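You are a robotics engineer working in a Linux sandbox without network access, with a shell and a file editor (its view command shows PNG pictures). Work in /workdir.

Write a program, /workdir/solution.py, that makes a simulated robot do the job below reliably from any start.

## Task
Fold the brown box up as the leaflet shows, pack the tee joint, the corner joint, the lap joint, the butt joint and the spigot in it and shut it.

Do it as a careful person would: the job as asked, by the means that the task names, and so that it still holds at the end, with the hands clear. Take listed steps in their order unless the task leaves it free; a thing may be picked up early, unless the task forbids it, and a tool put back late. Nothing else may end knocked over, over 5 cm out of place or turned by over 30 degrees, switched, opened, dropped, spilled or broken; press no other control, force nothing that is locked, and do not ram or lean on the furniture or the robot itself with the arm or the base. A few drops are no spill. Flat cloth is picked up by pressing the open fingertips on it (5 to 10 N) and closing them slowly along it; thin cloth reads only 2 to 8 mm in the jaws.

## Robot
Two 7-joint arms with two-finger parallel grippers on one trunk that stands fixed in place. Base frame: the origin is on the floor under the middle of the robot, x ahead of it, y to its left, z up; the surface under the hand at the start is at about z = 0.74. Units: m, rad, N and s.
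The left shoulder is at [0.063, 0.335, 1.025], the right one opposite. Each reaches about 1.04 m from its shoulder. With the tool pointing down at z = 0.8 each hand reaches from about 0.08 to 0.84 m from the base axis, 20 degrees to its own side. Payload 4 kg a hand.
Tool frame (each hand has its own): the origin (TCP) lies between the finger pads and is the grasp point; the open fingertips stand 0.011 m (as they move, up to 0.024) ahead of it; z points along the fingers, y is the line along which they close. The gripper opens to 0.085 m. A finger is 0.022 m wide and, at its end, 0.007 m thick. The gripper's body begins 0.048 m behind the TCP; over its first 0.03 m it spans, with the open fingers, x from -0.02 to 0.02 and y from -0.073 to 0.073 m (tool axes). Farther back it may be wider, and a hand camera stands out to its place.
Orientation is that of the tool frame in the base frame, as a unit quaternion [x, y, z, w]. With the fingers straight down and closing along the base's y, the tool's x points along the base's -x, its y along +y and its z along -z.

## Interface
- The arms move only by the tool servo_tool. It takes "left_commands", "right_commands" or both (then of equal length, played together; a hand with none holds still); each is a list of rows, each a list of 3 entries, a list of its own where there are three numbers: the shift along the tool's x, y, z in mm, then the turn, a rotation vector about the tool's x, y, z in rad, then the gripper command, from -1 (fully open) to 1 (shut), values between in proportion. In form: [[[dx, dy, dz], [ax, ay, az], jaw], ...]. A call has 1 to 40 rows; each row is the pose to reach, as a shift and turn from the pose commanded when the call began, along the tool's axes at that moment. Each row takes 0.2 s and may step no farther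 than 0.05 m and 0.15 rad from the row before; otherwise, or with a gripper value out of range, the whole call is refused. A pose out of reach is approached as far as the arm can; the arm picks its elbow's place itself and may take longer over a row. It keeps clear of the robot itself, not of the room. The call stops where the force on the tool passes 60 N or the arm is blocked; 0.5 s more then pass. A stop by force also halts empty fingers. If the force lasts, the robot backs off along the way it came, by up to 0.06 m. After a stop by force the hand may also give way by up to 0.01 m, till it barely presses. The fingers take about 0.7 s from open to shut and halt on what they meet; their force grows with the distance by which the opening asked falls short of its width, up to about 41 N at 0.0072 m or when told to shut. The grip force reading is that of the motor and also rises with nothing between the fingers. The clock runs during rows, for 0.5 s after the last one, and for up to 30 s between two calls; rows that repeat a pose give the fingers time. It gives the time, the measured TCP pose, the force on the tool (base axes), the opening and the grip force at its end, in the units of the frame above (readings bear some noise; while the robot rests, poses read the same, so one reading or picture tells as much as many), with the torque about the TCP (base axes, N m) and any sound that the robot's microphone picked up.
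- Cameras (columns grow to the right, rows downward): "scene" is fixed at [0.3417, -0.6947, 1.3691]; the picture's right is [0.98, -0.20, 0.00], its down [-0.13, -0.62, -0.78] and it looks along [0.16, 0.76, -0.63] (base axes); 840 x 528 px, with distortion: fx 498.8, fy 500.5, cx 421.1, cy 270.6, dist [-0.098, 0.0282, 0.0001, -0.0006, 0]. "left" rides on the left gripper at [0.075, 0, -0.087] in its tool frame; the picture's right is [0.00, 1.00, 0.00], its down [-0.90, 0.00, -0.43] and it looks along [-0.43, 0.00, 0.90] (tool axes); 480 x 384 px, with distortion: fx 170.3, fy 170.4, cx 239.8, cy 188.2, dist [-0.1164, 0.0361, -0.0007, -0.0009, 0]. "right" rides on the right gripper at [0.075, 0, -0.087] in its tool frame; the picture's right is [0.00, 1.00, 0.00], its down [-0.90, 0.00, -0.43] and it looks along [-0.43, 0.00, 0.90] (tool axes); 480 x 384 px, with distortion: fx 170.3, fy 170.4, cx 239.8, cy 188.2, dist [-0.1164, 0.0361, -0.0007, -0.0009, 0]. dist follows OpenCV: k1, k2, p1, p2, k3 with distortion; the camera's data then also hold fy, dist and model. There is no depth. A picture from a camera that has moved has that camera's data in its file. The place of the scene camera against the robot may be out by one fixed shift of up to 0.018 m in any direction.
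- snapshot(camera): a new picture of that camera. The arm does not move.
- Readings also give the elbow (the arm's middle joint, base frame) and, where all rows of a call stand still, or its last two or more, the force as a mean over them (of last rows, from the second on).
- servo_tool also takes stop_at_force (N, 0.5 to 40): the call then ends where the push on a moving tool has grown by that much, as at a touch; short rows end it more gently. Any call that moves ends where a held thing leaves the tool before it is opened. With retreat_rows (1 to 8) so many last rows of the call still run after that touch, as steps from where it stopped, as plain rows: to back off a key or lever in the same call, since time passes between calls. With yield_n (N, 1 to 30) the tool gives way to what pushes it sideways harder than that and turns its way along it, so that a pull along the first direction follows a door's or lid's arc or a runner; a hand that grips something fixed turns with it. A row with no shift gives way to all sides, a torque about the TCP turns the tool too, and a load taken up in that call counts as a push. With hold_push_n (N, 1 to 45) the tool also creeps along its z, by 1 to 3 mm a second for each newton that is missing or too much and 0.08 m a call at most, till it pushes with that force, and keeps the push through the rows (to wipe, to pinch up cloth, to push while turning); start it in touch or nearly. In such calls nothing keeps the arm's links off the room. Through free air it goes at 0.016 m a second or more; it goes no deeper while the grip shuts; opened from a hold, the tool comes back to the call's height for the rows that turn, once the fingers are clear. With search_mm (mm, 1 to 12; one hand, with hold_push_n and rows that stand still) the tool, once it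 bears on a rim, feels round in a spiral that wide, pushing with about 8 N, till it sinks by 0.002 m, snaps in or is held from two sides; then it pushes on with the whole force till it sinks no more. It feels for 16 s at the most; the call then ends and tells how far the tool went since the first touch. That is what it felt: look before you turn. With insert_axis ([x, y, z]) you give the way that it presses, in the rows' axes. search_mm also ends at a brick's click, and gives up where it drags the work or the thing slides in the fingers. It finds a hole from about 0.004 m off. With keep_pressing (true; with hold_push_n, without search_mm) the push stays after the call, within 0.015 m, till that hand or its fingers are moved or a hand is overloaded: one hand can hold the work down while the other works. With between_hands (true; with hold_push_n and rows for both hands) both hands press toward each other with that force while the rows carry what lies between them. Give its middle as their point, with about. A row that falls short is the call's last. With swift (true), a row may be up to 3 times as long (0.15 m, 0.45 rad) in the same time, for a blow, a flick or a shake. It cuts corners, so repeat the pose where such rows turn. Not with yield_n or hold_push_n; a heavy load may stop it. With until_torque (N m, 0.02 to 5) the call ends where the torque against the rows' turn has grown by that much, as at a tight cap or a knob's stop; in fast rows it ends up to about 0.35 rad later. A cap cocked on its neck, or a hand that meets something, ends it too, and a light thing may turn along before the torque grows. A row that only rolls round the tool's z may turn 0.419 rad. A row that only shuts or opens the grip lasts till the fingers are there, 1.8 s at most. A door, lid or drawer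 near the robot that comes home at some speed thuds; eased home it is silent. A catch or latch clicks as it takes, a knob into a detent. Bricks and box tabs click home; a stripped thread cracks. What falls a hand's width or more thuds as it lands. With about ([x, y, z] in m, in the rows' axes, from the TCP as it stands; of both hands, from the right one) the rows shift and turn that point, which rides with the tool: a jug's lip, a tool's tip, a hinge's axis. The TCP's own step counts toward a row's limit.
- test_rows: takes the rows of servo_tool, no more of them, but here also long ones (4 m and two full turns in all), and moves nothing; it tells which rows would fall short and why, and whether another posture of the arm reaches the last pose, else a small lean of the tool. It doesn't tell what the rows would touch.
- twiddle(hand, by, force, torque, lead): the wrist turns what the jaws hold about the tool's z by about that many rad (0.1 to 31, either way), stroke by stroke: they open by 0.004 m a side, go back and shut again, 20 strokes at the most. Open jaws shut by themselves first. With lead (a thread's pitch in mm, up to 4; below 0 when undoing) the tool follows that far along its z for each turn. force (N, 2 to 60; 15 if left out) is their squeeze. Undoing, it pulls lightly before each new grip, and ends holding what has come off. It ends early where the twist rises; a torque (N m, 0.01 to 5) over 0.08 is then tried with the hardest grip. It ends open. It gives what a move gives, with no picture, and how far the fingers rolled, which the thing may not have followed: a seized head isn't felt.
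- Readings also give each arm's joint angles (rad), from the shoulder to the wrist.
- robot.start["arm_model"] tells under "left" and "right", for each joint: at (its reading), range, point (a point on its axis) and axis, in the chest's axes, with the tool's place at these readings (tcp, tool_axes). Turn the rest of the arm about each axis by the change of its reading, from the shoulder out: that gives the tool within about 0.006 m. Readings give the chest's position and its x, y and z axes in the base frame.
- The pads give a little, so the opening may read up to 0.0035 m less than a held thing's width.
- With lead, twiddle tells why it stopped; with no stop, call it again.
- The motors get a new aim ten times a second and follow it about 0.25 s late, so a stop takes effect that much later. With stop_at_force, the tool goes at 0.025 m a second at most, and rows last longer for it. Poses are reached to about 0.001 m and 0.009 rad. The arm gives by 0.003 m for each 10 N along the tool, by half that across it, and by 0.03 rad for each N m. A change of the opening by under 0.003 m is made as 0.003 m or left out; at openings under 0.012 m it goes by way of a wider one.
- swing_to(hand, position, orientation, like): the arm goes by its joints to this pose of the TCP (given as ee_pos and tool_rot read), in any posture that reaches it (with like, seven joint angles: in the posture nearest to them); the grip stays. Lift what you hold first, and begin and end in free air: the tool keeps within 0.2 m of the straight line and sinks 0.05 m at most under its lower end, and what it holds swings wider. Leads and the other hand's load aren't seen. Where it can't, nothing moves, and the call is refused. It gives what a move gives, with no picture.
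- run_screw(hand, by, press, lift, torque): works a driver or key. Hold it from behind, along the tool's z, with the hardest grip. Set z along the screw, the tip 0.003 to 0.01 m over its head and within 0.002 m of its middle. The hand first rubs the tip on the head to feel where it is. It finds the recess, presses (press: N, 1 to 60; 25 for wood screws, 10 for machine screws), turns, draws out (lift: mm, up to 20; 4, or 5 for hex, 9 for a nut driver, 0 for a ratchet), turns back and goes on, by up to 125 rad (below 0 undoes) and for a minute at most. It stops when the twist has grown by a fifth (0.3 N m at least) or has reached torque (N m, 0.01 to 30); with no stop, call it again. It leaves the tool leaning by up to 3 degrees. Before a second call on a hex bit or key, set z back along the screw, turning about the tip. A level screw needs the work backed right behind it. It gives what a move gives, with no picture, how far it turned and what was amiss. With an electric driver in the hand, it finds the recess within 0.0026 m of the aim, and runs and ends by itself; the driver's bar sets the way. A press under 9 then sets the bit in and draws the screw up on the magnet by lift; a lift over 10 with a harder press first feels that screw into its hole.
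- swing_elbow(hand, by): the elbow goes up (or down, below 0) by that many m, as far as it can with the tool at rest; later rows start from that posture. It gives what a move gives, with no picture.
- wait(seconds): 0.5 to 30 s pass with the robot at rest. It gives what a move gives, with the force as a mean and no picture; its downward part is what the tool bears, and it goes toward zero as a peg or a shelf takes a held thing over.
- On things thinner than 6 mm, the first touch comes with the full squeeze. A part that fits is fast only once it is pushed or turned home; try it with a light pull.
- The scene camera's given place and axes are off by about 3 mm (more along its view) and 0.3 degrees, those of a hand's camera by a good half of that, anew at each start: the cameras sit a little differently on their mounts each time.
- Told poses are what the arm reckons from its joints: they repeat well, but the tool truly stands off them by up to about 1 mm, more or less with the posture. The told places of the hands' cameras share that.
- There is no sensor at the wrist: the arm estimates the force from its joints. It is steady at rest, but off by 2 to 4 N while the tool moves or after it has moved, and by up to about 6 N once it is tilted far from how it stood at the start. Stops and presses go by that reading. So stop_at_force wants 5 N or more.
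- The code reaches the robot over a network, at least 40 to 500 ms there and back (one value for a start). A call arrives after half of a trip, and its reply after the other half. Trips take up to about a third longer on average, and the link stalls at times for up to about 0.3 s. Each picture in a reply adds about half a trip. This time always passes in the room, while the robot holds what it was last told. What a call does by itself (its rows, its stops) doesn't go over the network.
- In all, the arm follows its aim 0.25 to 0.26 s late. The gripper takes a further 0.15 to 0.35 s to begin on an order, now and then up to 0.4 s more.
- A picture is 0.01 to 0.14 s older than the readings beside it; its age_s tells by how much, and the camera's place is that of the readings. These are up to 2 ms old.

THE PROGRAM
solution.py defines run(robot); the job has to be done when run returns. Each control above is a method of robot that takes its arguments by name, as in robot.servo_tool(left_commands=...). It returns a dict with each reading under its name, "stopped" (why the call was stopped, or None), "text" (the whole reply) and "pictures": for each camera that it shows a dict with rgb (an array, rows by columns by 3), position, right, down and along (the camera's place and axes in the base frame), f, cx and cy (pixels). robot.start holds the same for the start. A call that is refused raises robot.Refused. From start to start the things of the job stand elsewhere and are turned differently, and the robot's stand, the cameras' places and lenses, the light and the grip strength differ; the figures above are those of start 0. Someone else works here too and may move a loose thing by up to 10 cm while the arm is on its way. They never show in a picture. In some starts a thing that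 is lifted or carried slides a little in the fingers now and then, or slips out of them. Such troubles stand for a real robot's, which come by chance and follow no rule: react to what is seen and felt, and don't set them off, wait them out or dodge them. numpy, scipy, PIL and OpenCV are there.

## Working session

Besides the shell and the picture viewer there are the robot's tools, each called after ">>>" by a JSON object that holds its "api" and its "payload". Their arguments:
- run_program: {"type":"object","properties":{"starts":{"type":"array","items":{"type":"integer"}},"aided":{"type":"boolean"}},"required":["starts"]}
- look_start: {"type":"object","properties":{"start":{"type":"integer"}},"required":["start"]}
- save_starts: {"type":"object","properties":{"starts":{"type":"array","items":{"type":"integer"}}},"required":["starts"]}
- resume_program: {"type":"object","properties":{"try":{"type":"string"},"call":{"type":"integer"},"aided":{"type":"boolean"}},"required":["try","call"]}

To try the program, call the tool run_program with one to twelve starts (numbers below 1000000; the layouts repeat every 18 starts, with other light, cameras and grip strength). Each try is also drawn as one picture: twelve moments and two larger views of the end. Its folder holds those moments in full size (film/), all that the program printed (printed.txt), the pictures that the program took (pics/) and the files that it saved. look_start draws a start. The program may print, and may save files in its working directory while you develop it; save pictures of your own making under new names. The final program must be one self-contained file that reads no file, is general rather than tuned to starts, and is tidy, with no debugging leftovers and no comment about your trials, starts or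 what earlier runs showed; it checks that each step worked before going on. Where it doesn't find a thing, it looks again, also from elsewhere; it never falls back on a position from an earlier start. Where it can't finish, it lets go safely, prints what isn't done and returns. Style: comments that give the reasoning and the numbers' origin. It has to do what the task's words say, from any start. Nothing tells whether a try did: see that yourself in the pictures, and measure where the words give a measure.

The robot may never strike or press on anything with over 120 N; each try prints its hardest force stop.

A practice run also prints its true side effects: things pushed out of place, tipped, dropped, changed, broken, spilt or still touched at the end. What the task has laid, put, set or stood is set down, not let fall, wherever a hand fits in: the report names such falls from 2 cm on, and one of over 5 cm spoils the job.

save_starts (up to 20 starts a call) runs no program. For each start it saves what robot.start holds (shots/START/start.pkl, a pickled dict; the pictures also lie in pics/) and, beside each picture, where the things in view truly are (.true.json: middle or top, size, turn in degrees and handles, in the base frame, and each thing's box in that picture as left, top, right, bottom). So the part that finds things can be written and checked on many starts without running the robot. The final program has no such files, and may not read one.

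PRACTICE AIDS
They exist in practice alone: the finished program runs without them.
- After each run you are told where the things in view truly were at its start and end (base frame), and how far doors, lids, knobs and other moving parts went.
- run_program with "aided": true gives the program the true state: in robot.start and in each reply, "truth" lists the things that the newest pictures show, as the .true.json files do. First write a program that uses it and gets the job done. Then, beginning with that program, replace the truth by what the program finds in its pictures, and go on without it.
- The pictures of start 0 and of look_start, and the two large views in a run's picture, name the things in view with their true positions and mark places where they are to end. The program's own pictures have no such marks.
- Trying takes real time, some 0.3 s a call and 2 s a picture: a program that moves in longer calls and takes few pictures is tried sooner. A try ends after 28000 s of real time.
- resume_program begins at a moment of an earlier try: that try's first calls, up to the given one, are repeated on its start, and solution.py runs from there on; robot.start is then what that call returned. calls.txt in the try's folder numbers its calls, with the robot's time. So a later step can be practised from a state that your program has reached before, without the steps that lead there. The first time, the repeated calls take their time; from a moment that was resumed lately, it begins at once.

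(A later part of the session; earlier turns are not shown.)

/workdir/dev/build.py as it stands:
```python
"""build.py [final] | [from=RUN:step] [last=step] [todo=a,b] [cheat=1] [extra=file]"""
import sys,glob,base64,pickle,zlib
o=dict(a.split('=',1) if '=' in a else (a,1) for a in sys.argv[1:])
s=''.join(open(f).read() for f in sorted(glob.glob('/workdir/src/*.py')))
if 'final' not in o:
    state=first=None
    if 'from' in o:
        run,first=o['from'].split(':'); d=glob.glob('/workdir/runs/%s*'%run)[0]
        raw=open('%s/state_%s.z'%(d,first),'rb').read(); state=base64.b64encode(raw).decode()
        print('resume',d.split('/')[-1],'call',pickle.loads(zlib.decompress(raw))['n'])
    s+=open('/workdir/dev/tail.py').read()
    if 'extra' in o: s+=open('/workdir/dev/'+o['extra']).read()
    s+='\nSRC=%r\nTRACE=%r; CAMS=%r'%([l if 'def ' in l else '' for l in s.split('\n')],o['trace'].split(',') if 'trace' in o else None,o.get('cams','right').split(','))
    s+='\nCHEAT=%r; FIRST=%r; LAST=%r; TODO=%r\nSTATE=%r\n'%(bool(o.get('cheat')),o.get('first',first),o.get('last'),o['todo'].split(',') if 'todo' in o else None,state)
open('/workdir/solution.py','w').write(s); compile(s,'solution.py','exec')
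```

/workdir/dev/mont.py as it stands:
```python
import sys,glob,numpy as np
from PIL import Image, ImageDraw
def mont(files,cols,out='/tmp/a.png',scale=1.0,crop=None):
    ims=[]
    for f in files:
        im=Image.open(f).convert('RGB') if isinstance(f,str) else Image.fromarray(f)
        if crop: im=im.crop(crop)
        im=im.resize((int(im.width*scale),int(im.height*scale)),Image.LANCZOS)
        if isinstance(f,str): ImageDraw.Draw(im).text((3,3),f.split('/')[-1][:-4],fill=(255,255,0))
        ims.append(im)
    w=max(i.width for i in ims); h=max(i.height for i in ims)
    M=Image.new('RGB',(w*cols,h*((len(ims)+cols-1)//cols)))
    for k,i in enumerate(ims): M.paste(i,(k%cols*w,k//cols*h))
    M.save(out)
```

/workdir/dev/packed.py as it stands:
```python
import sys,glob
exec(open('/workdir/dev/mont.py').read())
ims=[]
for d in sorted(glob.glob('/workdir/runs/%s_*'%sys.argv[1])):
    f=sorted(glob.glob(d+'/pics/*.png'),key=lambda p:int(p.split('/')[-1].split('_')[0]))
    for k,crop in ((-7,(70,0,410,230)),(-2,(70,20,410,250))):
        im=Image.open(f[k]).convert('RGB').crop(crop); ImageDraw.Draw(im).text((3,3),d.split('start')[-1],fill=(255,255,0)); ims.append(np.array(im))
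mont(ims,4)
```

>>> {"api": "run_program", "payload": {"starts": [310,311,312,313,314,315,316,317,326,338]}}

```text
start 310: the program ran to its end; ended at 749 s after 318 calls; force stops 0; side effects: none; picture: runs/094_start310/film.png
truly, at the start (base frame, m): brown box middle [0.473, -0.056, 0.741], turned -43.0 degrees; tee joint middle [0.463, 0.261, 0.75], turned -4.0 degrees; brown box inside top [0.474, -0.055, 0.743], turned -43.0 degrees; corner joint middle [0.411, 0.39, 0.75], turned -45.0 degrees; lap joint middle [0.398, 0.186, 0.748], turned -84.0 degrees; butt joint middle [0.609, -0.284, 0.747], turned -99.0 degrees; spigot middle [0.396, -0.297, 0.75], turned 45.0 degrees; brown box left lid wing middle [0.516, 0.161, 0.741], turned to 0.0 degrees (shut 90.0, open 0.0); brown box left back ear middle [0.445, 0.099, 0.741], turned to 0.0 degrees (shut 90.0, open 0.0); brown box right front ear middle [0.499, -0.213, 0.741], turned to -0.0 degrees (shut 90.0, open 0.0); brown box lid middle [0.599, 0.081, 0.741], turned to 0.0 degrees (shut 90.0, open 0.0); brown box lid flap middle [0.657, 0.144, 0.741], turned to 0.0 degrees (shut 90.0, open 0.0); brown box right side middle [0.565, -0.141, 0.741], turned to 0.0 degrees (shut 90.0, open 0.0); brown box wall top middle [0.389, -0.147, 0.741], turned to -0.0 degrees (shut 90.0, open 0.0); brown box inner wall middle [0.371, -0.166, 0.741], turned to -0.0 degrees (shut 90.0, open 0.0); brown box front wall middle [0.408, -0.126, 0.741], turned to -0.0 degrees (shut 90.0, open 0.0)
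truly, at the end (base frame, m): brown box right side middle [0.393, -0.161, 0.766], turned to 91.4 degrees (shut 90.0, open 0.0); brown box left side middle [0.391, 0.041, 0.766], turned to 91.4 degrees (shut 90.0, open 0.0); brown box lid middle [0.399, -0.06, 0.786], turned to 95.2 degrees (shut 90.0, open 0.0); brown box wall top middle [0.323, -0.061, 0.79], turned to 87.6 degrees (shut 90.0, open 0.0); brown box inner wall middle [0.327, -0.061, 0.766], turned to 92.9 degrees (shut 90.0, open 0.0); brown box back wall middle [0.465, -0.06, 0.766], turned to 87.6 degrees (shut 90.0, open 0.0); brown box front wall middle [0.32, -0.061, 0.766], turned to 89.5 degrees (shut 90.0, open 0.0)
truly, parts that move: brown box left lid wing turns from 90 (shut) to 0 (open) degrees: 0 at the start, 0 to 157.9 on the way, 93.8 at the end; brown box left back ear turns from 90 (shut) to 0 (open) degrees: 0 at the start, -66 to 172 on the way, 89.5 at the end; brown box right front ear turns from 90 (shut) to 0 (open) degrees: -0 at the start, -66.1 to 172 on the way, 89.6 at the end; brown box lid turns from 90 (shut) to 0 (open) degrees: 0 at the start, -0.5 to 95.2 on the way, 95.2 at the end; brown box lid flap turns from 90 (shut) to 0 (open) degrees: 0 at the start, 0 to 108.9 on the way, 82.8 at the end; brown box right side turns from 90 (shut) to 0 (open) degrees: 0 at the start, -0.2 to 156.9 on the way, 91.4 at the end; brown box wall top turns from 90 (shut) to 0 (open) degrees: -0 at the start, -0.2 to 95.2 on the way, 87.6 at the end; brown box inner wall turns from 90 (shut) to 0 (open) degrees: -0 at the start, -0.6 to 134.9 on the way, 92.9 at the end

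start 311: the program ran to its end; ended at 885 s after 367 calls; force stops 0; side effects: none; picture: runs/094_start311/film.png
truly, at the start (base frame, m): brown box middle [0.494, -0.084, 0.741], turned -95.0 degrees; tee joint middle [0.483, 0.125, 0.75], turned -62.0 degrees; brown box inside top [0.496, -0.084, 0.743], turned -95.0 degrees; corner joint middle [0.379, 0.106, 0.75], turned -17.0 degrees; lap joint middle [0.58, 0.348, 0.748], turned 3.0 degrees; butt joint middle [0.395, -0.307, 0.747], turned -33.0 degrees; spigot middle [0.644, -0.4, 0.75], turned -117.0 degrees; brown box right side middle [0.483, -0.209, 0.741], turned to 0.0 degrees (shut 90.0, open 0.0); brown box left side middle [0.506, 0.041, 0.741], turned to 0.0 degrees (shut 90.0, open 0.0); brown box right front ear middle [0.386, -0.2, 0.741], turned to -0.0 degrees (shut 90.0, open 0.0); brown box left front ear middle [0.409, 0.05, 0.741], turned to -0.0 degrees (shut 90.0, open 0.0); brown box right back ear middle [0.578, -0.218, 0.741], turned to 0.0 degrees (shut 90.0, open 0.0); brown box left back ear middle [0.6, 0.032, 0.741], turned to 0.0 degrees (shut 90.0, open 0.0); brown box front wall middle [0.399, -0.075, 0.741], turned to -0.0 degrees (shut 90.0, open 0.0); brown box right lid wing middle [0.672, -0.216, 0.741], turned to 0.0 degrees (shut 90.0, open 0.0); brown box back wall middle [0.59, -0.093, 0.741], turned to -0.0 degrees (shut 90.0, open 0.0)
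truly, at the end (base frame, m): brown box left lid wing middle [0.397, 0.036, 0.768], turned to 92.4 degrees (shut 90.0, open 0.0); brown box right side middle [0.394, -0.161, 0.766], turned to 91.4 degrees (shut 90.0, open 0.0); brown box left side middle [0.392, 0.041, 0.766], turned to 91.4 degrees (shut 90.0, open 0.0); brown box lid middle [0.4, -0.06, 0.787], turned to 94.8 degrees (shut 90.0, open 0.0); brown box wall top middle [0.325, -0.061, 0.79], turned to 87.9 degrees (shut 90.0, open 0.0); brown box inner wall middle [0.328, -0.061, 0.766], turned to 92.6 degrees (shut 90.0, open 0.0); brown box lid flap middle [0.332, -0.061, 0.764], turned to 83.3 degrees (shut 90.0, open 0.0); brown box back wall middle [0.466, -0.06, 0.766], turned to 87.5 degrees (shut 90.0, open 0.0); brown box front wall middle [0.321, -0.061, 0.766], turned to 89.5 degrees (shut 90.0, open 0.0)
truly, parts that move: brown box right side turns from 90 (shut) to 0 (open) degrees: 0 at the start, 0 to 156.2 on the way, 91.4 at the end; brown box left side turns from 90 (shut) to 0 (open) degrees: 0 at the start, 0 to 154.9 on the way, 91.4 at the end; brown box right front ear turns from 90 (shut) to 0 (open) degrees: -0 at the start, -63.9 to 172 on the way, 89.6 at the end; brown box left front ear turns from 90 (shut) to 0 (open) degrees: -0 at the start, -59.6 to 172 on the way, 89.6 at the end; brown box right back ear turns from 90 (shut) to 0 (open) degrees: 0 at the start, -63.8 to 172 on the way, 89.5 at the end; brown box left back ear turns from 90 (shut) to 0 (open) degrees: 0 at the start, -59.6 to 172 on the way, 89.5 at the end; brown box front wall turns from 90 (shut) to 0 (open) degrees: -0 at the start, -0.4 to 90.8 on the way, 89.5 at the end; brown box right lid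 wing turns from 90 (shut) to 0 (open) degrees: 0 at the start, 0 to 159 on the way, 94.4 at the end
While packing the lap joint: the sample has slipped out
While packing: the lap joint is not to be seen in the box

start 312: the program ran to its end; ended at 804 s after 351 calls; force stops 0; side effects: none; picture: runs/094_start312/film.png
truly, at the start (base frame, m): brown box middle [0.401, -0.042, 0.741], turned -76.0 degrees; tee joint middle [0.351, 0.233, 0.75], turned -83.0 degrees; brown box inside top [0.403, -0.042, 0.743], turned -76.0 degrees; corner joint middle [0.262, 0.181, 0.75], turned -115.0 degrees; lap joint middle [0.478, 0.251, 0.748], turned -7.0 degrees; butt joint middle [0.336, -0.331, 0.747], turned -54.0 degrees; spigot middle [0.455, -0.247, 0.75], turned -162.0 degrees; brown box left lid wing middle [0.557, 0.116, 0.741], turned to 0.0 degrees (shut 90.0, open 0.0); brown box left back ear middle [0.463, 0.103, 0.741], turned to 0.0 degrees (shut 90.0, open 0.0); brown box right back ear middle [0.524, -0.141, 0.741], turned to 0.0 degrees (shut 90.0, open 0.0); brown box right side middle [0.432, -0.164, 0.741], turned to 0.0 degrees (shut 90.0, open 0.0); brown box right lid wing middle [0.613, -0.108, 0.741], turned to 0.0 degrees (shut 90.0, open 0.0); brown box left side middle [0.371, 0.08, 0.741], turned to 0.0 degrees (shut 90.0, open 0.0); brown box lid middle [0.582, 0.003, 0.741], turned to -0.0 degrees (shut 90.0, open 0.0); brown box back wall middle [0.494, -0.019, 0.741], turned to -0.0 degrees (shut 90.0, open 0.0); brown box right front ear middle [0.337, -0.187, 0.741], turned to -0.0 degrees (shut 90.0, open 0.0)
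truly, at the end (base frame, m): brown box left lid wing middle [0.395, 0.036, 0.769], turned to 94.7 degrees (shut 90.0, open 0.0); brown box right lid wing middle [0.396, -0.155, 0.769], turned to 94.2 degrees (shut 90.0, open 0.0); brown box left side middle [0.391, 0.042, 0.766], turned to 91.5 degrees (shut 90.0, open 0.0); brown box right side middle [0.391, -0.16, 0.766], turned to 91.5 degrees (shut 90.0, open 0.0); brown box lid middle [0.398, -0.059, 0.787], turned to 94.6 degrees (shut 90.0, open 0.0); brown box wall top middle [0.322, -0.059, 0.79], turned to 87.3 degrees (shut 90.0, open 0.0); brown box lid flap middle [0.33, -0.059, 0.765], turned to 83.5 degrees (shut 90.0, open 0.0); brown box inner wall middle [0.326, -0.059, 0.766], turned to 93.2 degrees (shut 90.0, open 0.0); brown box back wall middle [0.463, -0.059, 0.766], turned to 87.5 degrees (shut 90.0, open 0.0); brown box front wall middle [0.319, -0.059, 0.766], turned to 89.5 degrees (shut 90.0, open 0.0); leaflet middle [0.8, -0.039, 0.873], turned -85.0 degrees
truly, parts that move: brown box left lid wing turns from 90 (shut) to 0 (open) degrees: 0 at the start, 0 to 159.5 on the way, 94.7 at the end; brown box left back ear turns from 90 (shut) to 0 (open) degrees: 0 at the start, -66.1 to 171.8 on the way, 89.5 at the end; brown box right back ear turns from 90 (shut) to 0 (open) degrees: 0 at the start, -60.6 to 172 on the way, 89.5 at the end; brown box right side turns from 90 (shut) to 0 (open) degrees: 0 at the start, 0 to 155.2 on the way, 91.5 at the end; brown box right lid wing turns from 90 (shut) to 0 (open) degrees: 0 at the start, 0 to 158.7 on the way, 94.2 at the end; brown box left side turns from 90 (shut) to 0 (open) degrees: 0 at the start, -0.1 to 156.9 on the way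, 91.5 at the end; brown box lid turns from 90 (shut) to 0 (open) degrees: -0 at the start, -0.4 to 94.6 on the way, 94.6 at the end; brown box back wall turns from 90 (shut) to 0 (open) degrees: -0 at the start, -0.5 to 90.5 on the way, 87.5 at the end
While packing: the tee joint is not to be seen

start 313: the program ran to its end; ended at 907 s after 378 calls; force stops 0; side effects: none; picture: runs/094_start313/film.png
truly, at the start (base frame, m): brown box middle [0.562, -0.051, 0.741], turned 76.0 degrees; tee joint middle [0.687, 0.141, 0.75], turned 90.0 degrees; brown box inside top [0.56, -0.051, 0.743], turned 76.0 degrees; corner joint middle [0.577, 0.23, 0.75], turned -91.0 degrees; lap joint middle [0.727, 0.284, 0.748], turned -115.0 degrees; butt joint middle [0.575, -0.299, 0.747], turned 91.0 degrees; spigot middle [0.704, -0.315, 0.75], turned -10.0 degrees; brown box left side middle [0.532, -0.173, 0.741], turned to 0.0 degrees (shut 90.0, open 0.0); brown box right back ear middle [0.5, 0.093, 0.741], turned to 0.0 degrees (shut 90.0, open 0.0); brown box left back ear middle [0.439, -0.15, 0.741], turned to 0.0 degrees (shut 90.0, open 0.0); brown box left front ear middle [0.626, -0.197, 0.741], turned to -0.0 degrees (shut 90.0, open 0.0); brown box right lid wing middle [0.406, 0.106, 0.741], turned to 0.0 degrees (shut 90.0, open 0.0); brown box right side middle [0.592, 0.071, 0.741], turned to -0.0 degrees (shut 90.0, open 0.0); brown box left lid wing middle [0.351, -0.117, 0.741], turned to 0.0 degrees (shut 90.0, open 0.0); brown box back wall middle [0.469, -0.028, 0.741], turned to -0.0 degrees (shut 90.0, open 0.0); brown box front wall middle [0.655, -0.074, 0.741], turned to -0.0 degrees (shut 90.0, open 0.0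)
truly, at the end (base frame, m): brown box right side middle [0.468, -0.164, 0.766], turned to 91.4 degrees (shut 90.0, open 0.0); brown box left side middle [0.47, 0.038, 0.766], turned to 91.2 degrees (shut 90.0, open 0.0); brown box lid middle [0.477, -0.063, 0.786], turned to 95.1 degrees (shut 90.0, open 0.0); brown box wall top middle [0.401, -0.063, 0.79], turned to 86.2 degrees (shut 90.0, open 0.0); brown box inner wall middle [0.404, -0.063, 0.766], turned to 94.3 degrees (shut 90.0, open 0.0); brown box back wall middle [0.542, -0.064, 0.766], turned to 87.6 degrees (shut 90.0, open 0.0); brown box lid flap middle [0.409, -0.063, 0.764], turned to 83.0 degrees (shut 90.0, open 0.0); brown box front wall middle [0.398, -0.063, 0.766], turned to 89.5 degrees (shut 90.0, open 0.0)
truly, parts that move: brown box left side turns from 90 (shut) to 0 (open) degrees: 0 at the start, -0.1 to 153.9 on the way, 91.2 at the end; brown box right back ear turns from 90 (shut) to 0 (open) degrees: 0 at the start, -65.6 to 172 on the way, 89.5 at the end; brown box left back ear turns from 90 (shut) to 0 (open) degrees: 0 at the start, -56.2 to 170.5 on the way, 89.5 at the end; brown box left front ear turns from 90 (shut) to 0 (open) degrees: -0 at the start, -56.3 to 171.6 on the way, 89.6 at the end; brown box right lid wing turns from 90 (shut) to 0 (open) degrees: 0 at the start, 0 to 157.9 on the way, 93.7 at the end; brown box right side turns from 90 (shut) to 0 (open) degrees: -0 at the start, -0.2 to 156.8 on the way, 91.4 at the end; brown box left lid wing turns from 90 (shut) to 0 (open) degrees: 0 at the start, 0 to 158 on the way, 93.8 at the end; brown box back wall turns from 90 (shut) to 0 (open) degrees: -0 at the start, -0.9 to 90.5 on the way, 87.6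 at the end
While packing the spigot: the sample has slipped out
While packing: the spigot is not to be seen in the box

start 314: the program ran to its end; ended at 878 s after 329 calls; force stops 0; side effects: none; picture: runs/094_start314/film.png
truly, at the start (base frame, m): brown box middle [0.472, -0.032, 0.741], turned -119.0 degrees; tee joint middle [0.478, 0.214, 0.75], turned -78.0 degrees; brown box inside top [0.474, -0.033, 0.743], turned -119.0 degrees; corner joint middle [0.376, 0.202, 0.75], turned -99.0 degrees; lap joint middle [0.5, 0.308, 0.748], turned 108.0 degrees; butt joint middle [0.553, -0.269, 0.747], turned 73.0 degrees; spigot middle [0.436, -0.293, 0.75], turned -21.0 degrees; brown box right back ear middle [0.494, -0.188, 0.741], turned to 0.0 degrees (shut 90.0, open 0.0); brown box right lid wing middle [0.58, -0.226, 0.741], turned to 0.0 degrees (shut 90.0, open 0.0); brown box back wall middle [0.556, -0.079, 0.741], turned to -0.0 degrees (shut 90.0, open 0.0); brown box right side middle [0.411, -0.142, 0.741], turned to 0.0 degrees (shut 90.0, open 0.0); brown box lid middle [0.635, -0.124, 0.741], turned to 0.0 degrees (shut 90.0, open 0.0); brown box left front ear middle [0.449, 0.125, 0.741], turned to -0.0 degrees (shut 90.0, open 0.0); brown box lid flap middle [0.709, -0.166, 0.741], turned to 0.0 degrees (shut 90.0, open 0.0); brown box right front ear middle [0.326, -0.094, 0.741], turned to -0.0 degrees (shut 90.0, open 0.0); brown box left back ear middle [0.617, 0.03, 0.741], turned to 0.0 degrees (shut 90.0, open 0.0)
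truly, at the end (base frame, m): brown box left lid wing middle [0.398, 0.035, 0.768], turned to 94.3 degrees (shut 90.0, open 0.0); brown box right lid wing middle [0.398, -0.156, 0.768], turned to 94.4 degrees (shut 90.0, open 0.0); brown box left side middle [0.393, 0.041, 0.766], turned to 91.4 degrees (shut 90.0, open 0.0); brown box right side middle [0.393, -0.161, 0.766], turned to 91.4 degrees (shut 90.0, open 0.0); brown box lid middle [0.4, -0.06, 0.787], turned to 94.9 degrees (shut 90.0, open 0.0); brown box wall top middle [0.325, -0.061, 0.79], turned to 87.4 degrees (shut 90.0, open 0.0); brown box back wall middle [0.466, -0.06, 0.766], turned to 87.5 degrees (shut 90.0, open 0.0); brown box inner wall middle [0.328, -0.061, 0.766], turned to 93.1 degrees (shut 90.0, open 0.0); brown box lid flap middle [0.332, -0.061, 0.764], turned to 83.2 degrees (shut 90.0, open 0.0); brown box front wall middle [0.321, -0.061, 0.766], turned to 89.5 degrees (shut 90.0, open 0.0)
truly, parts that move: brown box right back ear turns from 90 (shut) to 0 (open) degrees: 0 at the start, -62.1 to 172 on the way, 89.5 at the end; brown box right lid wing turns from 90 (shut) to 0 (open) degrees: 0 at the start, -0.1 to 158.8 on the way, 94.4 at the end; brown box back wall turns from 90 (shut) to 0 (open) degrees: -0 at the start, -0.2 to 90.5 on the way, 87.5 at the end; brown box right side turns from 90 (shut) to 0 (open) degrees: 0 at the start, -0.1 to 155.7 on the way, 91.4 at the end; brown box lid turns from 90 (shut) to 0 (open) degrees: 0 at the start, -0.5 to 94.9 on the way, 94.9 at the end; brown box left front ear turns from 90 (shut) to 0 (open) degrees: -0 at the start, -65.1 to 172 on the way, 89.6 at the end; brown box lid flap turns from 90 (shut) to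 0 (open) degrees: 0 at the start, 0 to 111.2 on the way, 83.2 at the end; brown box right front ear turns from 90 (shut) to 0 (open) degrees: -0 at the start, -62.1 to 172 on the way, 89.6 at the end

start 315: the program ran to its end; ended at 807 s after 340 calls; force stops 0; side effects: none; picture: runs/094_start315/film.png
truly, at the start (base frame, m): brown box middle [0.379, 0.058, 0.741], turned -81.0 degrees; tee joint middle [0.424, 0.241, 0.75], turned 169.0 degrees; brown box inside top [0.381, 0.058, 0.743], turned -81.0 degrees; corner joint middle [0.381, 0.438, 0.75], turned -117.0 degrees; lap joint middle [0.348, 0.322, 0.748], turned -30.0 degrees; butt joint middle [0.28, -0.177, 0.747], turned -64.0 degrees; spigot middle [0.539, -0.2, 0.75], turned -90.0 degrees; brown box right back ear middle [0.493, -0.051, 0.741], turned to 0.0 degrees (shut 90.0, open 0.0); brown box right lid wing middle [0.584, -0.027, 0.741], turned to 0.0 degrees (shut 90.0, open 0.0); brown box right side middle [0.398, -0.066, 0.741], turned to 0.0 degrees (shut 90.0, open 0.0); brown box back wall middle [0.474, 0.073, 0.741], turned to -0.0 degrees (shut 90.0, open 0.0); brown box lid middle [0.563, 0.086, 0.741], turned to -0.0 degrees (shut 90.0, open 0.0); brown box right front ear middle [0.302, -0.081, 0.741], turned to -0.0 degrees (shut 90.0, open 0.0); brown box lid flap middle [0.648, 0.099, 0.741], turned to 0.0 degrees (shut 90.0, open 0.0); brown box left lid wing middle [0.549, 0.201, 0.741], turned to 0.0 degrees (shut 90.0, open 0.0); brown box left back ear middle [0.454, 0.197, 0.741], turned to 0.0 degrees (shut 90.0, open 0.0)
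truly, at the end (base frame, m): brown box left side middle [0.393, 0.04, 0.766], turned to 91.4 degrees (shut 90.0, open 0.0); brown box right side middle [0.392, -0.162, 0.766], turned to 91.4 degrees (shut 90.0, open 0.0); brown box lid middle [0.399, -0.061, 0.787], turned to 95.0 degrees (shut 90.0, open 0.0); brown box wall top middle [0.324, -0.061, 0.79], turned to 87.3 degrees (shut 90.0, open 0.0); brown box inner wall middle [0.327, -0.061, 0.766], turned to 93.2 degrees (shut 90.0, open 0.0); brown box back wall middle [0.465, -0.061, 0.766], turned to 87.5 degrees (shut 90.0, open 0.0); brown box front wall middle [0.321, -0.061, 0.766], turned to 89.5 degrees (shut 90.0, open 0.0)
truly, parts that move: brown box right back ear turns from 90 (shut) to 0 (open) degrees: 0 at the start, -61.5 to 172 on the way, 89.5 at the end; brown box right lid wing turns from 90 (shut) to 0 (open) degrees: 0 at the start, 0 to 158.9 on the way, 94.4 at the end; brown box right side turns from 90 (shut) to 0 (open) degrees: 0 at the start, 0 to 155.5 on the way, 91.4 at the end; brown box back wall turns from 90 (shut) to 0 (open) degrees: -0 at the start, -0.5 to 90.5 on the way, 87.5 at the end; brown box lid turns from 90 (shut) to 0 (open) degrees: -0 at the start, -0.5 to 95 on the way, 95 at the end; brown box right front ear turns from 90 (shut) to 0 (open) degrees: -0 at the start, -61.5 to 172 on the way, 89.6 at the end; brown box lid flap turns from 90 (shut) to 0 (open) degrees: 0 at the start, 0 to 110.1 on the way, 83.1 at the end; brown box left lid wing turns from 90 (shut) to 0 (open) degrees: 0 at the start, 0 to 158.5 on the way, 94.1 at the end

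start 316: the program ran to its end; ended at 777 s after 338 calls; force stops 0; side effects: none; picture: runs/094_start316/film.png
truly, at the start (base frame, m): brown box middle [0.384, -0.107, 0.741], turned -96.0 degrees; tee joint middle [0.404, 0.077, 0.75], turned 112.0 degrees; brown box inside top [0.385, -0.107, 0.743], turned -96.0 degrees; corner joint middle [0.583, 0.154, 0.75], turned 83.0 degrees; lap joint middle [0.4, 0.221, 0.748], turned 151.0 degrees; butt joint middle [0.316, -0.41, 0.747], turned 136.0 degrees; spigot middle [0.398, -0.387, 0.75], turned 132.0 degrees; brown box right lid wing middle [0.561, -0.24, 0.741], turned to 0.0 degrees (shut 90.0, open 0.0); brown box right back ear middle [0.466, -0.241, 0.741], turned to 0.0 degrees (shut 90.0, open 0.0); brown box left back ear middle [0.491, 0.009, 0.741], turned to 0.0 degrees (shut 90.0, open 0.0); brown box lid middle [0.569, -0.125, 0.741], turned to -0.0 degrees (shut 90.0, open 0.0); brown box left lid wing middle [0.583, -0.011, 0.741], turned to 0.0 degrees (shut 90.0, open 0.0); brown box right side middle [0.372, -0.232, 0.741], turned to 0.0 degrees (shut 90.0, open 0.0); brown box lid flap middle [0.655, -0.133, 0.741], turned to 0.0 degrees (shut 90.0, open 0.0); brown box back wall middle [0.479, -0.116, 0.741], turned to -0.0 degrees (shut 90.0, open 0.0); brown box left side middle [0.396, 0.018, 0.741], turned to 0.0 degrees (shut 90.0, open 0.0)
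truly, at the end (base frame, m): brown box left lid wing middle [0.399, 0.034, 0.768], turned to 94.9 degrees (shut 90.0, open 0.0); brown box left side middle [0.395, 0.039, 0.766], turned to 91.4 degrees (shut 90.0, open 0.0); brown box right side middle [0.394, -0.162, 0.766], turned to 91.4 degrees (shut 90.0, open 0.0); brown box lid middle [0.401, -0.061, 0.786], turned to 95.0 degrees (shut 90.0, open 0.0); brown box wall top middle [0.326, -0.061, 0.79], turned to 88.1 degrees (shut 90.0, open 0.0); brown box inner wall middle [0.329, -0.061, 0.766], turned to 92.4 degrees (shut 90.0, open 0.0); brown box lid flap middle [0.333, -0.061, 0.764], turned to 83.1 degrees (shut 90.0, open 0.0); brown box back wall middle [0.467, -0.062, 0.766], turned to 87.6 degrees (shut 90.0, open 0.0); brown box front wall middle [0.322, -0.061, 0.766], turned to 89.5 degrees (shut 90.0, open 0.0)
truly, parts that move: brown box right lid wing turns from 90 (shut) to 0 (open) degrees: 0 at the start, 0 to 159 on the way, 94.4 at the end; brown box right back ear turns from 90 (shut) to 0 (open) degrees: 0 at the start, -64.4 to 172 on the way, 89.5 at the end; brown box left back ear turns from 90 (shut) to 0 (open) degrees: 0 at the start, -62.6 to 172 on the way, 89.5 at the end; brown box lid turns from 90 (shut) to 0 (open) degrees: -0 at the start, -0.4 to 95 on the way, 95 at the end; brown box left lid wing turns from 90 (shut) to 0 (open) degrees: 0 at the start, 0 to 159.9 on the way, 94.9 at the end; brown box right side turns from 90 (shut) to 0 (open) degrees: 0 at the start, -0.1 to 156.4 on the way, 91.4 at the end; brown box lid flap turns from 90 (shut) to 0 (open) degrees: 0 at the start, 0 to 110.8 on the way, 83.1 at the end; brown box back wall turns from 90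 (shut) to 0 (open) degrees: -0 at the start, -0.2 to 90.5 on the way, 87.6 at the end

start 317: the program ran to its end; ended at 966 s after 415 calls; force stops 0; side effects: none; picture: runs/094_start317/film.png
truly, at the start (base frame, m): brown box middle [0.48, -0.043, 0.741], turned -73.0 degrees; tee joint middle [0.552, 0.148, 0.75], turned -93.0 degrees; brown box inside top [0.482, -0.043, 0.743], turned -73.0 degrees; corner joint middle [0.422, 0.145, 0.75], turned -65.0 degrees; lap joint middle [0.499, 0.223, 0.748], turned 137.0 degrees; butt joint middle [0.389, -0.312, 0.747], turned 38.0 degrees; spigot middle [0.545, -0.395, 0.75], turned -70.0 degrees; brown box left back ear middle [0.535, 0.105, 0.741], turned to 0.0 degrees (shut 90.0, open 0.0); brown box left side middle [0.444, 0.077, 0.741], turned to 0.0 degrees (shut 90.0, open 0.0); brown box left lid wing middle [0.628, 0.122, 0.741], turned to 0.0 degrees (shut 90.0, open 0.0); brown box right front ear middle [0.424, -0.192, 0.741], turned to -0.0 degrees (shut 90.0, open 0.0); brown box right side middle [0.517, -0.163, 0.741], turned to 0.0 degrees (shut 90.0, open 0.0); brown box back wall middle [0.572, -0.015, 0.741], turned to -0.0 degrees (shut 90.0, open 0.0); brown box front wall middle [0.389, -0.071, 0.741], turned to -0.0 degrees (shut 90.0, open 0.0); brown box wall top middle [0.363, -0.079, 0.741], turned to -0.0 degrees (shut 90.0, open 0.0); brown box inner wall middle [0.337, -0.087, 0.741], turned to -0.0 degrees (shut 90.0, open 0.0)
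truly, at the end (base frame, m): brown box right lid wing middle [0.421, -0.213, 0.768], turned to 93.6 degrees (shut 90.0, open 0.0); brown box left lid wing middle [0.421, -0.021, 0.768], turned to 94.0 degrees (shut 90.0, open 0.0); brown box right side middle [0.417, -0.218, 0.766], turned to 91.4 degrees (shut 90.0, open 0.0); brown box left side middle [0.416, -0.016, 0.766], turned to 91.4 degrees (shut 90.0, open 0.0); brown box lid middle [0.423, -0.117, 0.787], turned to 94.9 degrees (shut 90.0, open 0.0); brown box wall top middle [0.348, -0.117, 0.79], turned to 86.0 degrees (shut 90.0, open 0.0); brown box inner wall middle [0.351, -0.117, 0.766], turned to 94.5 degrees (shut 90.0, open 0.0); brown box lid flap middle [0.356, -0.117, 0.764], turned to 83.1 degrees (shut 90.0, open 0.0); brown box back wall middle [0.489, -0.117, 0.766], turned to 87.5 degrees (shut 90.0, open 0.0); brown box front wall middle [0.344, -0.117, 0.766], turned to 89.5 degrees (shut 90.0, open 0.0)
truly, parts that move: brown box left back ear turns from 90 (shut) to 0 (open) degrees: 0 at the start, -62 to 172 on the way, 89.5 at the end; brown box left side turns from 90 (shut) to 0 (open) degrees: 0 at the start, -0.1 to 155.6 on the way, 91.4 at the end; brown box left lid wing turns from 90 (shut) to 0 (open) degrees: 0 at the start, 0 to 158.4 on the way, 94 at the end; brown box right front ear turns from 90 (shut) to 0 (open) degrees: -0 at the start, -62.6 to 172 on the way, 89.6 at the end; brown box right side turns from 90 (shut) to 0 (open) degrees: 0 at the start, -0.1 to 155.8 on the way, 91.4 at the end; brown box back wall turns from 90 (shut) to 0 (open) degrees: -0 at the start, -0.3 to 90.5 on the way, 87.5 at the end; brown box front wall turns from 90 (shut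) to 0 (open) degrees: -0 at the start, -0.4 to 90.8 on the way, 89.5 at the end; brown box wall top turns from 90 (shut) to 0 (open) degrees: -0 at the start, -0.3 to 95.3 on the way, 86 at the end
While packing the lap joint: the sample has slipped out
While packing: the lap joint is not to be seen in the box
While packing the spigot: the sample has slipped out
While packing: the spigot is not to be seen in the box

start 326: the program ran to its end; ended at 874 s after 375 calls; force stops 1, the hardest at 68 N; side effects: none; picture: runs/094_start326/film.png
truly, at the start (base frame, m): brown box middle [0.386, 0.041, 0.741], turned -94.0 degrees; tee joint middle [0.656, 0.288, 0.75], turned -60.0 degrees; brown box inside top [0.387, 0.041, 0.743], turned -94.0 degrees; corner joint middle [0.447, 0.286, 0.75], turned -15.0 degrees; lap joint middle [0.371, 0.241, 0.748], turned 162.0 degrees; butt joint middle [0.419, -0.331, 0.747], turned -32.0 degrees; spigot middle [0.338, -0.24, 0.75], turned 102.0 degrees; brown box right lid wing middle [0.566, -0.088, 0.741], turned to 0.0 degrees (shut 90.0, open 0.0); brown box right back ear middle [0.471, -0.091, 0.741], turned to 0.0 degrees (shut 90.0, open 0.0); brown box lid middle [0.572, 0.027, 0.741], turned to -0.0 degrees (shut 90.0, open 0.0); brown box right side middle [0.376, -0.084, 0.741], turned to 0.0 degrees (shut 90.0, open 0.0); brown box back wall middle [0.481, 0.034, 0.741], turned to -0.0 degrees (shut 90.0, open 0.0); brown box lid flap middle [0.657, 0.02, 0.741], turned to 0.0 degrees (shut 90.0, open 0.0); brown box left back ear middle [0.49, 0.159, 0.741], turned to 0.0 degrees (shut 90.0, open 0.0); brown box left side middle [0.395, 0.167, 0.741], turned to 0.0 degrees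 (shut 90.0, open 0.0); brown box left lid wing middle [0.583, 0.142, 0.741], turned to 0.0 degrees (shut 90.0, open 0.0)
truly, at the end (base frame, m): brown box right lid wing middle [0.397, -0.155, 0.768], turned to 93.6 degrees (shut 90.0, open 0.0); brown box left side middle [0.394, 0.042, 0.766], turned to 91.4 degrees (shut 90.0, open 0.0); brown box right side middle [0.392, -0.16, 0.766], turned to 91.4 degrees (shut 90.0, open 0.0); brown box lid middle [0.4, -0.059, 0.787], turned to 94.9 degrees (shut 90.0, open 0.0); brown box wall top middle [0.325, -0.059, 0.79], turned to 87.6 degrees (shut 90.0, open 0.0); brown box inner wall middle [0.328, -0.059, 0.766], turned to 92.9 degrees (shut 90.0, open 0.0); brown box lid flap middle [0.333, -0.059, 0.764], turned to 83.2 degrees (shut 90.0, open 0.0); brown box back wall middle [0.466, -0.06, 0.766], turned to 87.6 degrees (shut 90.0, open 0.0); brown box front wall middle [0.321, -0.059, 0.766], turned to 89.5 degrees (shut 90.0, open 0.0)
truly, parts that move: brown box right lid wing turns from 90 (shut) to 0 (open) degrees: 0 at the start, 0 to 157.5 on the way, 93.6 at the end; brown box right back ear turns from 90 (shut) to 0 (open) degrees: 0 at the start, -58.1 to 172 on the way, 89.7 at the end; brown box lid turns from 90 (shut) to 0 (open) degrees: -0 at the start, -0.4 to 94.9 on the way, 94.9 at the end; brown box right side turns from 90 (shut) to 0 (open) degrees: 0 at the start, 0 to 154.4 on the way, 91.4 at the end; brown box back wall turns from 90 (shut) to 0 (open) degrees: -0 at the start, -0.3 to 90.6 on the way, 87.6 at the end; brown box lid flap turns from 90 (shut) to 0 (open) degrees: 0 at the start, 0 to 110.4 on the way, 83.2 at the end; brown box left back ear turns from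 90 (shut) to 0 (open) degrees: 0 at the start, -68 to 170.1 on the way, 89.6 at the end; brown box left side turns from 90 (shut) to 0 (open) degrees: 0 at the start, 0 to 157.5 on the way, 91.4 at the end
While making room: the right hand reads 0 mm, not 12 to 42
While folding the left ears: stopped in row 7 (left hand): the force on the tool passed its limit at 68 N (the readings are from after the stop); the commanded pose is now the measured one

start 338: the program ran to its end; ended at 878 s after 326 calls; force stops 0; side effects: none; picture: runs/094_start338/film.png
truly, at the start (base frame, m): brown box middle [0.578, -0.008, 0.741], turned -173.0 degrees; tee joint middle [0.452, 0.393, 0.75], turned 24.0 degrees; brown box inside top [0.578, -0.009, 0.743], turned -173.0 degrees; corner joint middle [0.422, 0.314, 0.75], turned -174.0 degrees; lap joint middle [0.67, 0.331, 0.748], turned 171.0 degrees; butt joint middle [0.648, -0.369, 0.747], turned 52.0 degrees; spigot middle [0.438, -0.251, 0.75], turned -126.0 degrees; brown box right lid wing middle [0.487, -0.21, 0.741], turned to 0.0 degrees (shut 90.0, open 0.0); brown box right back ear middle [0.465, -0.118, 0.741], turned to 0.0 degrees (shut 90.0, open 0.0); brown box lid middle [0.601, -0.193, 0.741], turned to 0.0 degrees (shut 90.0, open 0.0); brown box back wall middle [0.59, -0.103, 0.741], turned to -0.0 degrees (shut 90.0, open 0.0); brown box lid flap middle [0.612, -0.278, 0.741], turned to 0.0 degrees (shut 90.0, open 0.0); brown box right side middle [0.453, -0.023, 0.741], turned to 0.0 degrees (shut 90.0, open 0.0); brown box left lid wing middle [0.716, -0.181, 0.741], turned to 0.0 degrees (shut 90.0, open 0.0); brown box left back ear middle [0.714, -0.087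, 0.741], turned to 0.0 degrees (shut 90.0, open 0.0); brown box inner wall middle [0.559, 0.141, 0.741], turned to -0.0 degrees (shut 90.0, open 0.0)
truly, at the end (base frame, m): brown box left lid wing middle [0.425, 0.032, 0.769], turned to 94.7 degrees (shut 90.0, open 0.0); brown box right side middle [0.418, -0.164, 0.766], turned to 91.4 degrees (shut 90.0, open 0.0); brown box left side middle [0.421, 0.038, 0.766], turned to 91.4 degrees (shut 90.0, open 0.0); brown box lid middle [0.426, -0.063, 0.787], turned to 94.7 degrees (shut 90.0, open 0.0); brown box wall top middle [0.351, -0.062, 0.79], turned to 86.6 degrees (shut 90.0, open 0.0); brown box back wall middle [0.492, -0.064, 0.766], turned to 87.5 degrees (shut 90.0, open 0.0); brown box lid flap middle [0.358, -0.062, 0.765], turned to 83.4 degrees (shut 90.0, open 0.0); brown box inner wall middle [0.354, -0.062, 0.766], turned to 94.0 degrees (shut 90.0, open 0.0); brown box front wall middle [0.347, -0.062, 0.766], turned to 89.5 degrees (shut 90.0, open 0.0)
truly, parts that move: brown box right lid wing turns from 90 (shut) to 0 (open) degrees: 0 at the start, 0 to 158.4 on the way, 94.3 at the end; brown box right back ear turns from 90 (shut) to 0 (open) degrees: 0 at the start, -62.5 to 171.8 on the way, 89.5 at the end; brown box lid turns from 90 (shut) to 0 (open) degrees: 0 at the start, -0.3 to 94.7 on the way, 94.7 at the end; brown box back wall turns from 90 (shut) to 0 (open) degrees: -0 at the start, -0.9 to 90.5 on the way, 87.5 at the end; brown box lid flap turns from 90 (shut) to 0 (open) degrees: 0 at the start, 0 to 111.2 on the way, 83.4 at the end; brown box right side turns from 90 (shut) to 0 (open) degrees: 0 at the start, -0.1 to 155.8 on the way, 91.4 at the end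; brown box left lid wing turns from 90 (shut) to 0 (open) degrees: 0 at the start, 0 to 159.3 on the way, 94.7 at the end; brown box left back ear turns from 90 (shut) to 0 (open) degrees: 0 at the start, -65 to 172 on the way, 89.5 at the end
```

```bash
cd /workdir; python3 dev/packed.py 094
```

```text
(no output)
```

View /tmp/a.png

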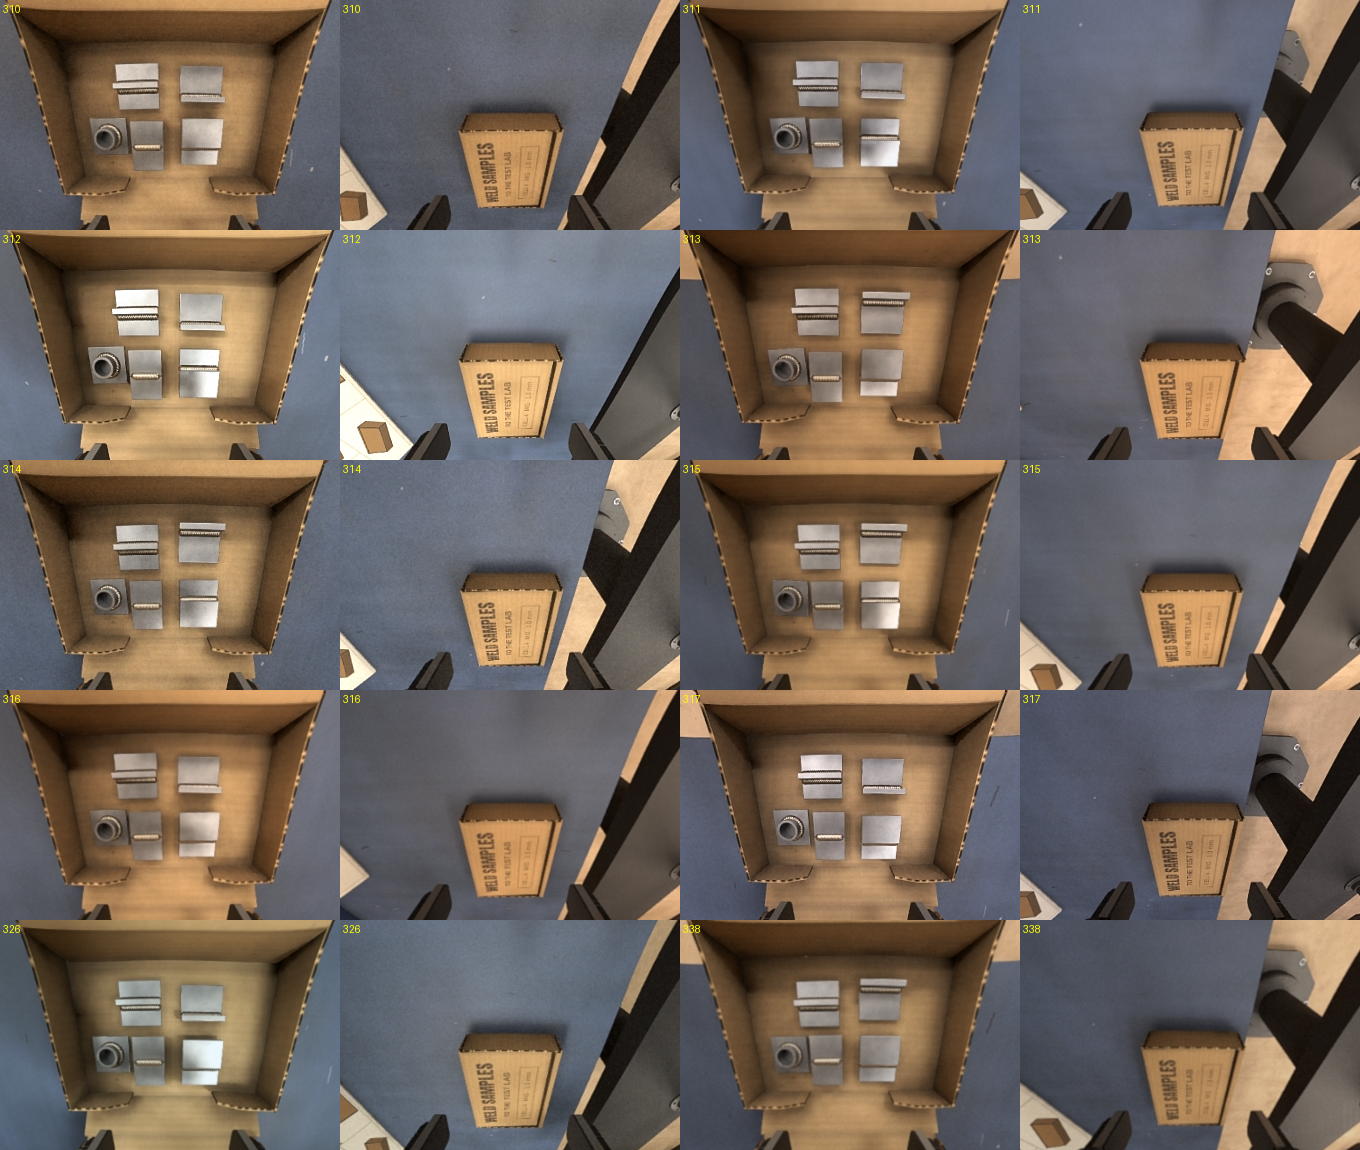

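```bash
cd /workdir && cp solution.py /tmp/solution_tested.py && python3 dev/build.py final && cmp solution.py /tmp/solution_tested.py && echo same && wc -l solution.py && python3 -m py_compile solution.py && grep -nE "open\(|np\.load|pickle|imread|imwrite|truth|\.save\(" solution.py; ls
```

```text
same
1665 solution.py
__pycache__
dev
pics
runs
shots
solution.py
src
start0
```

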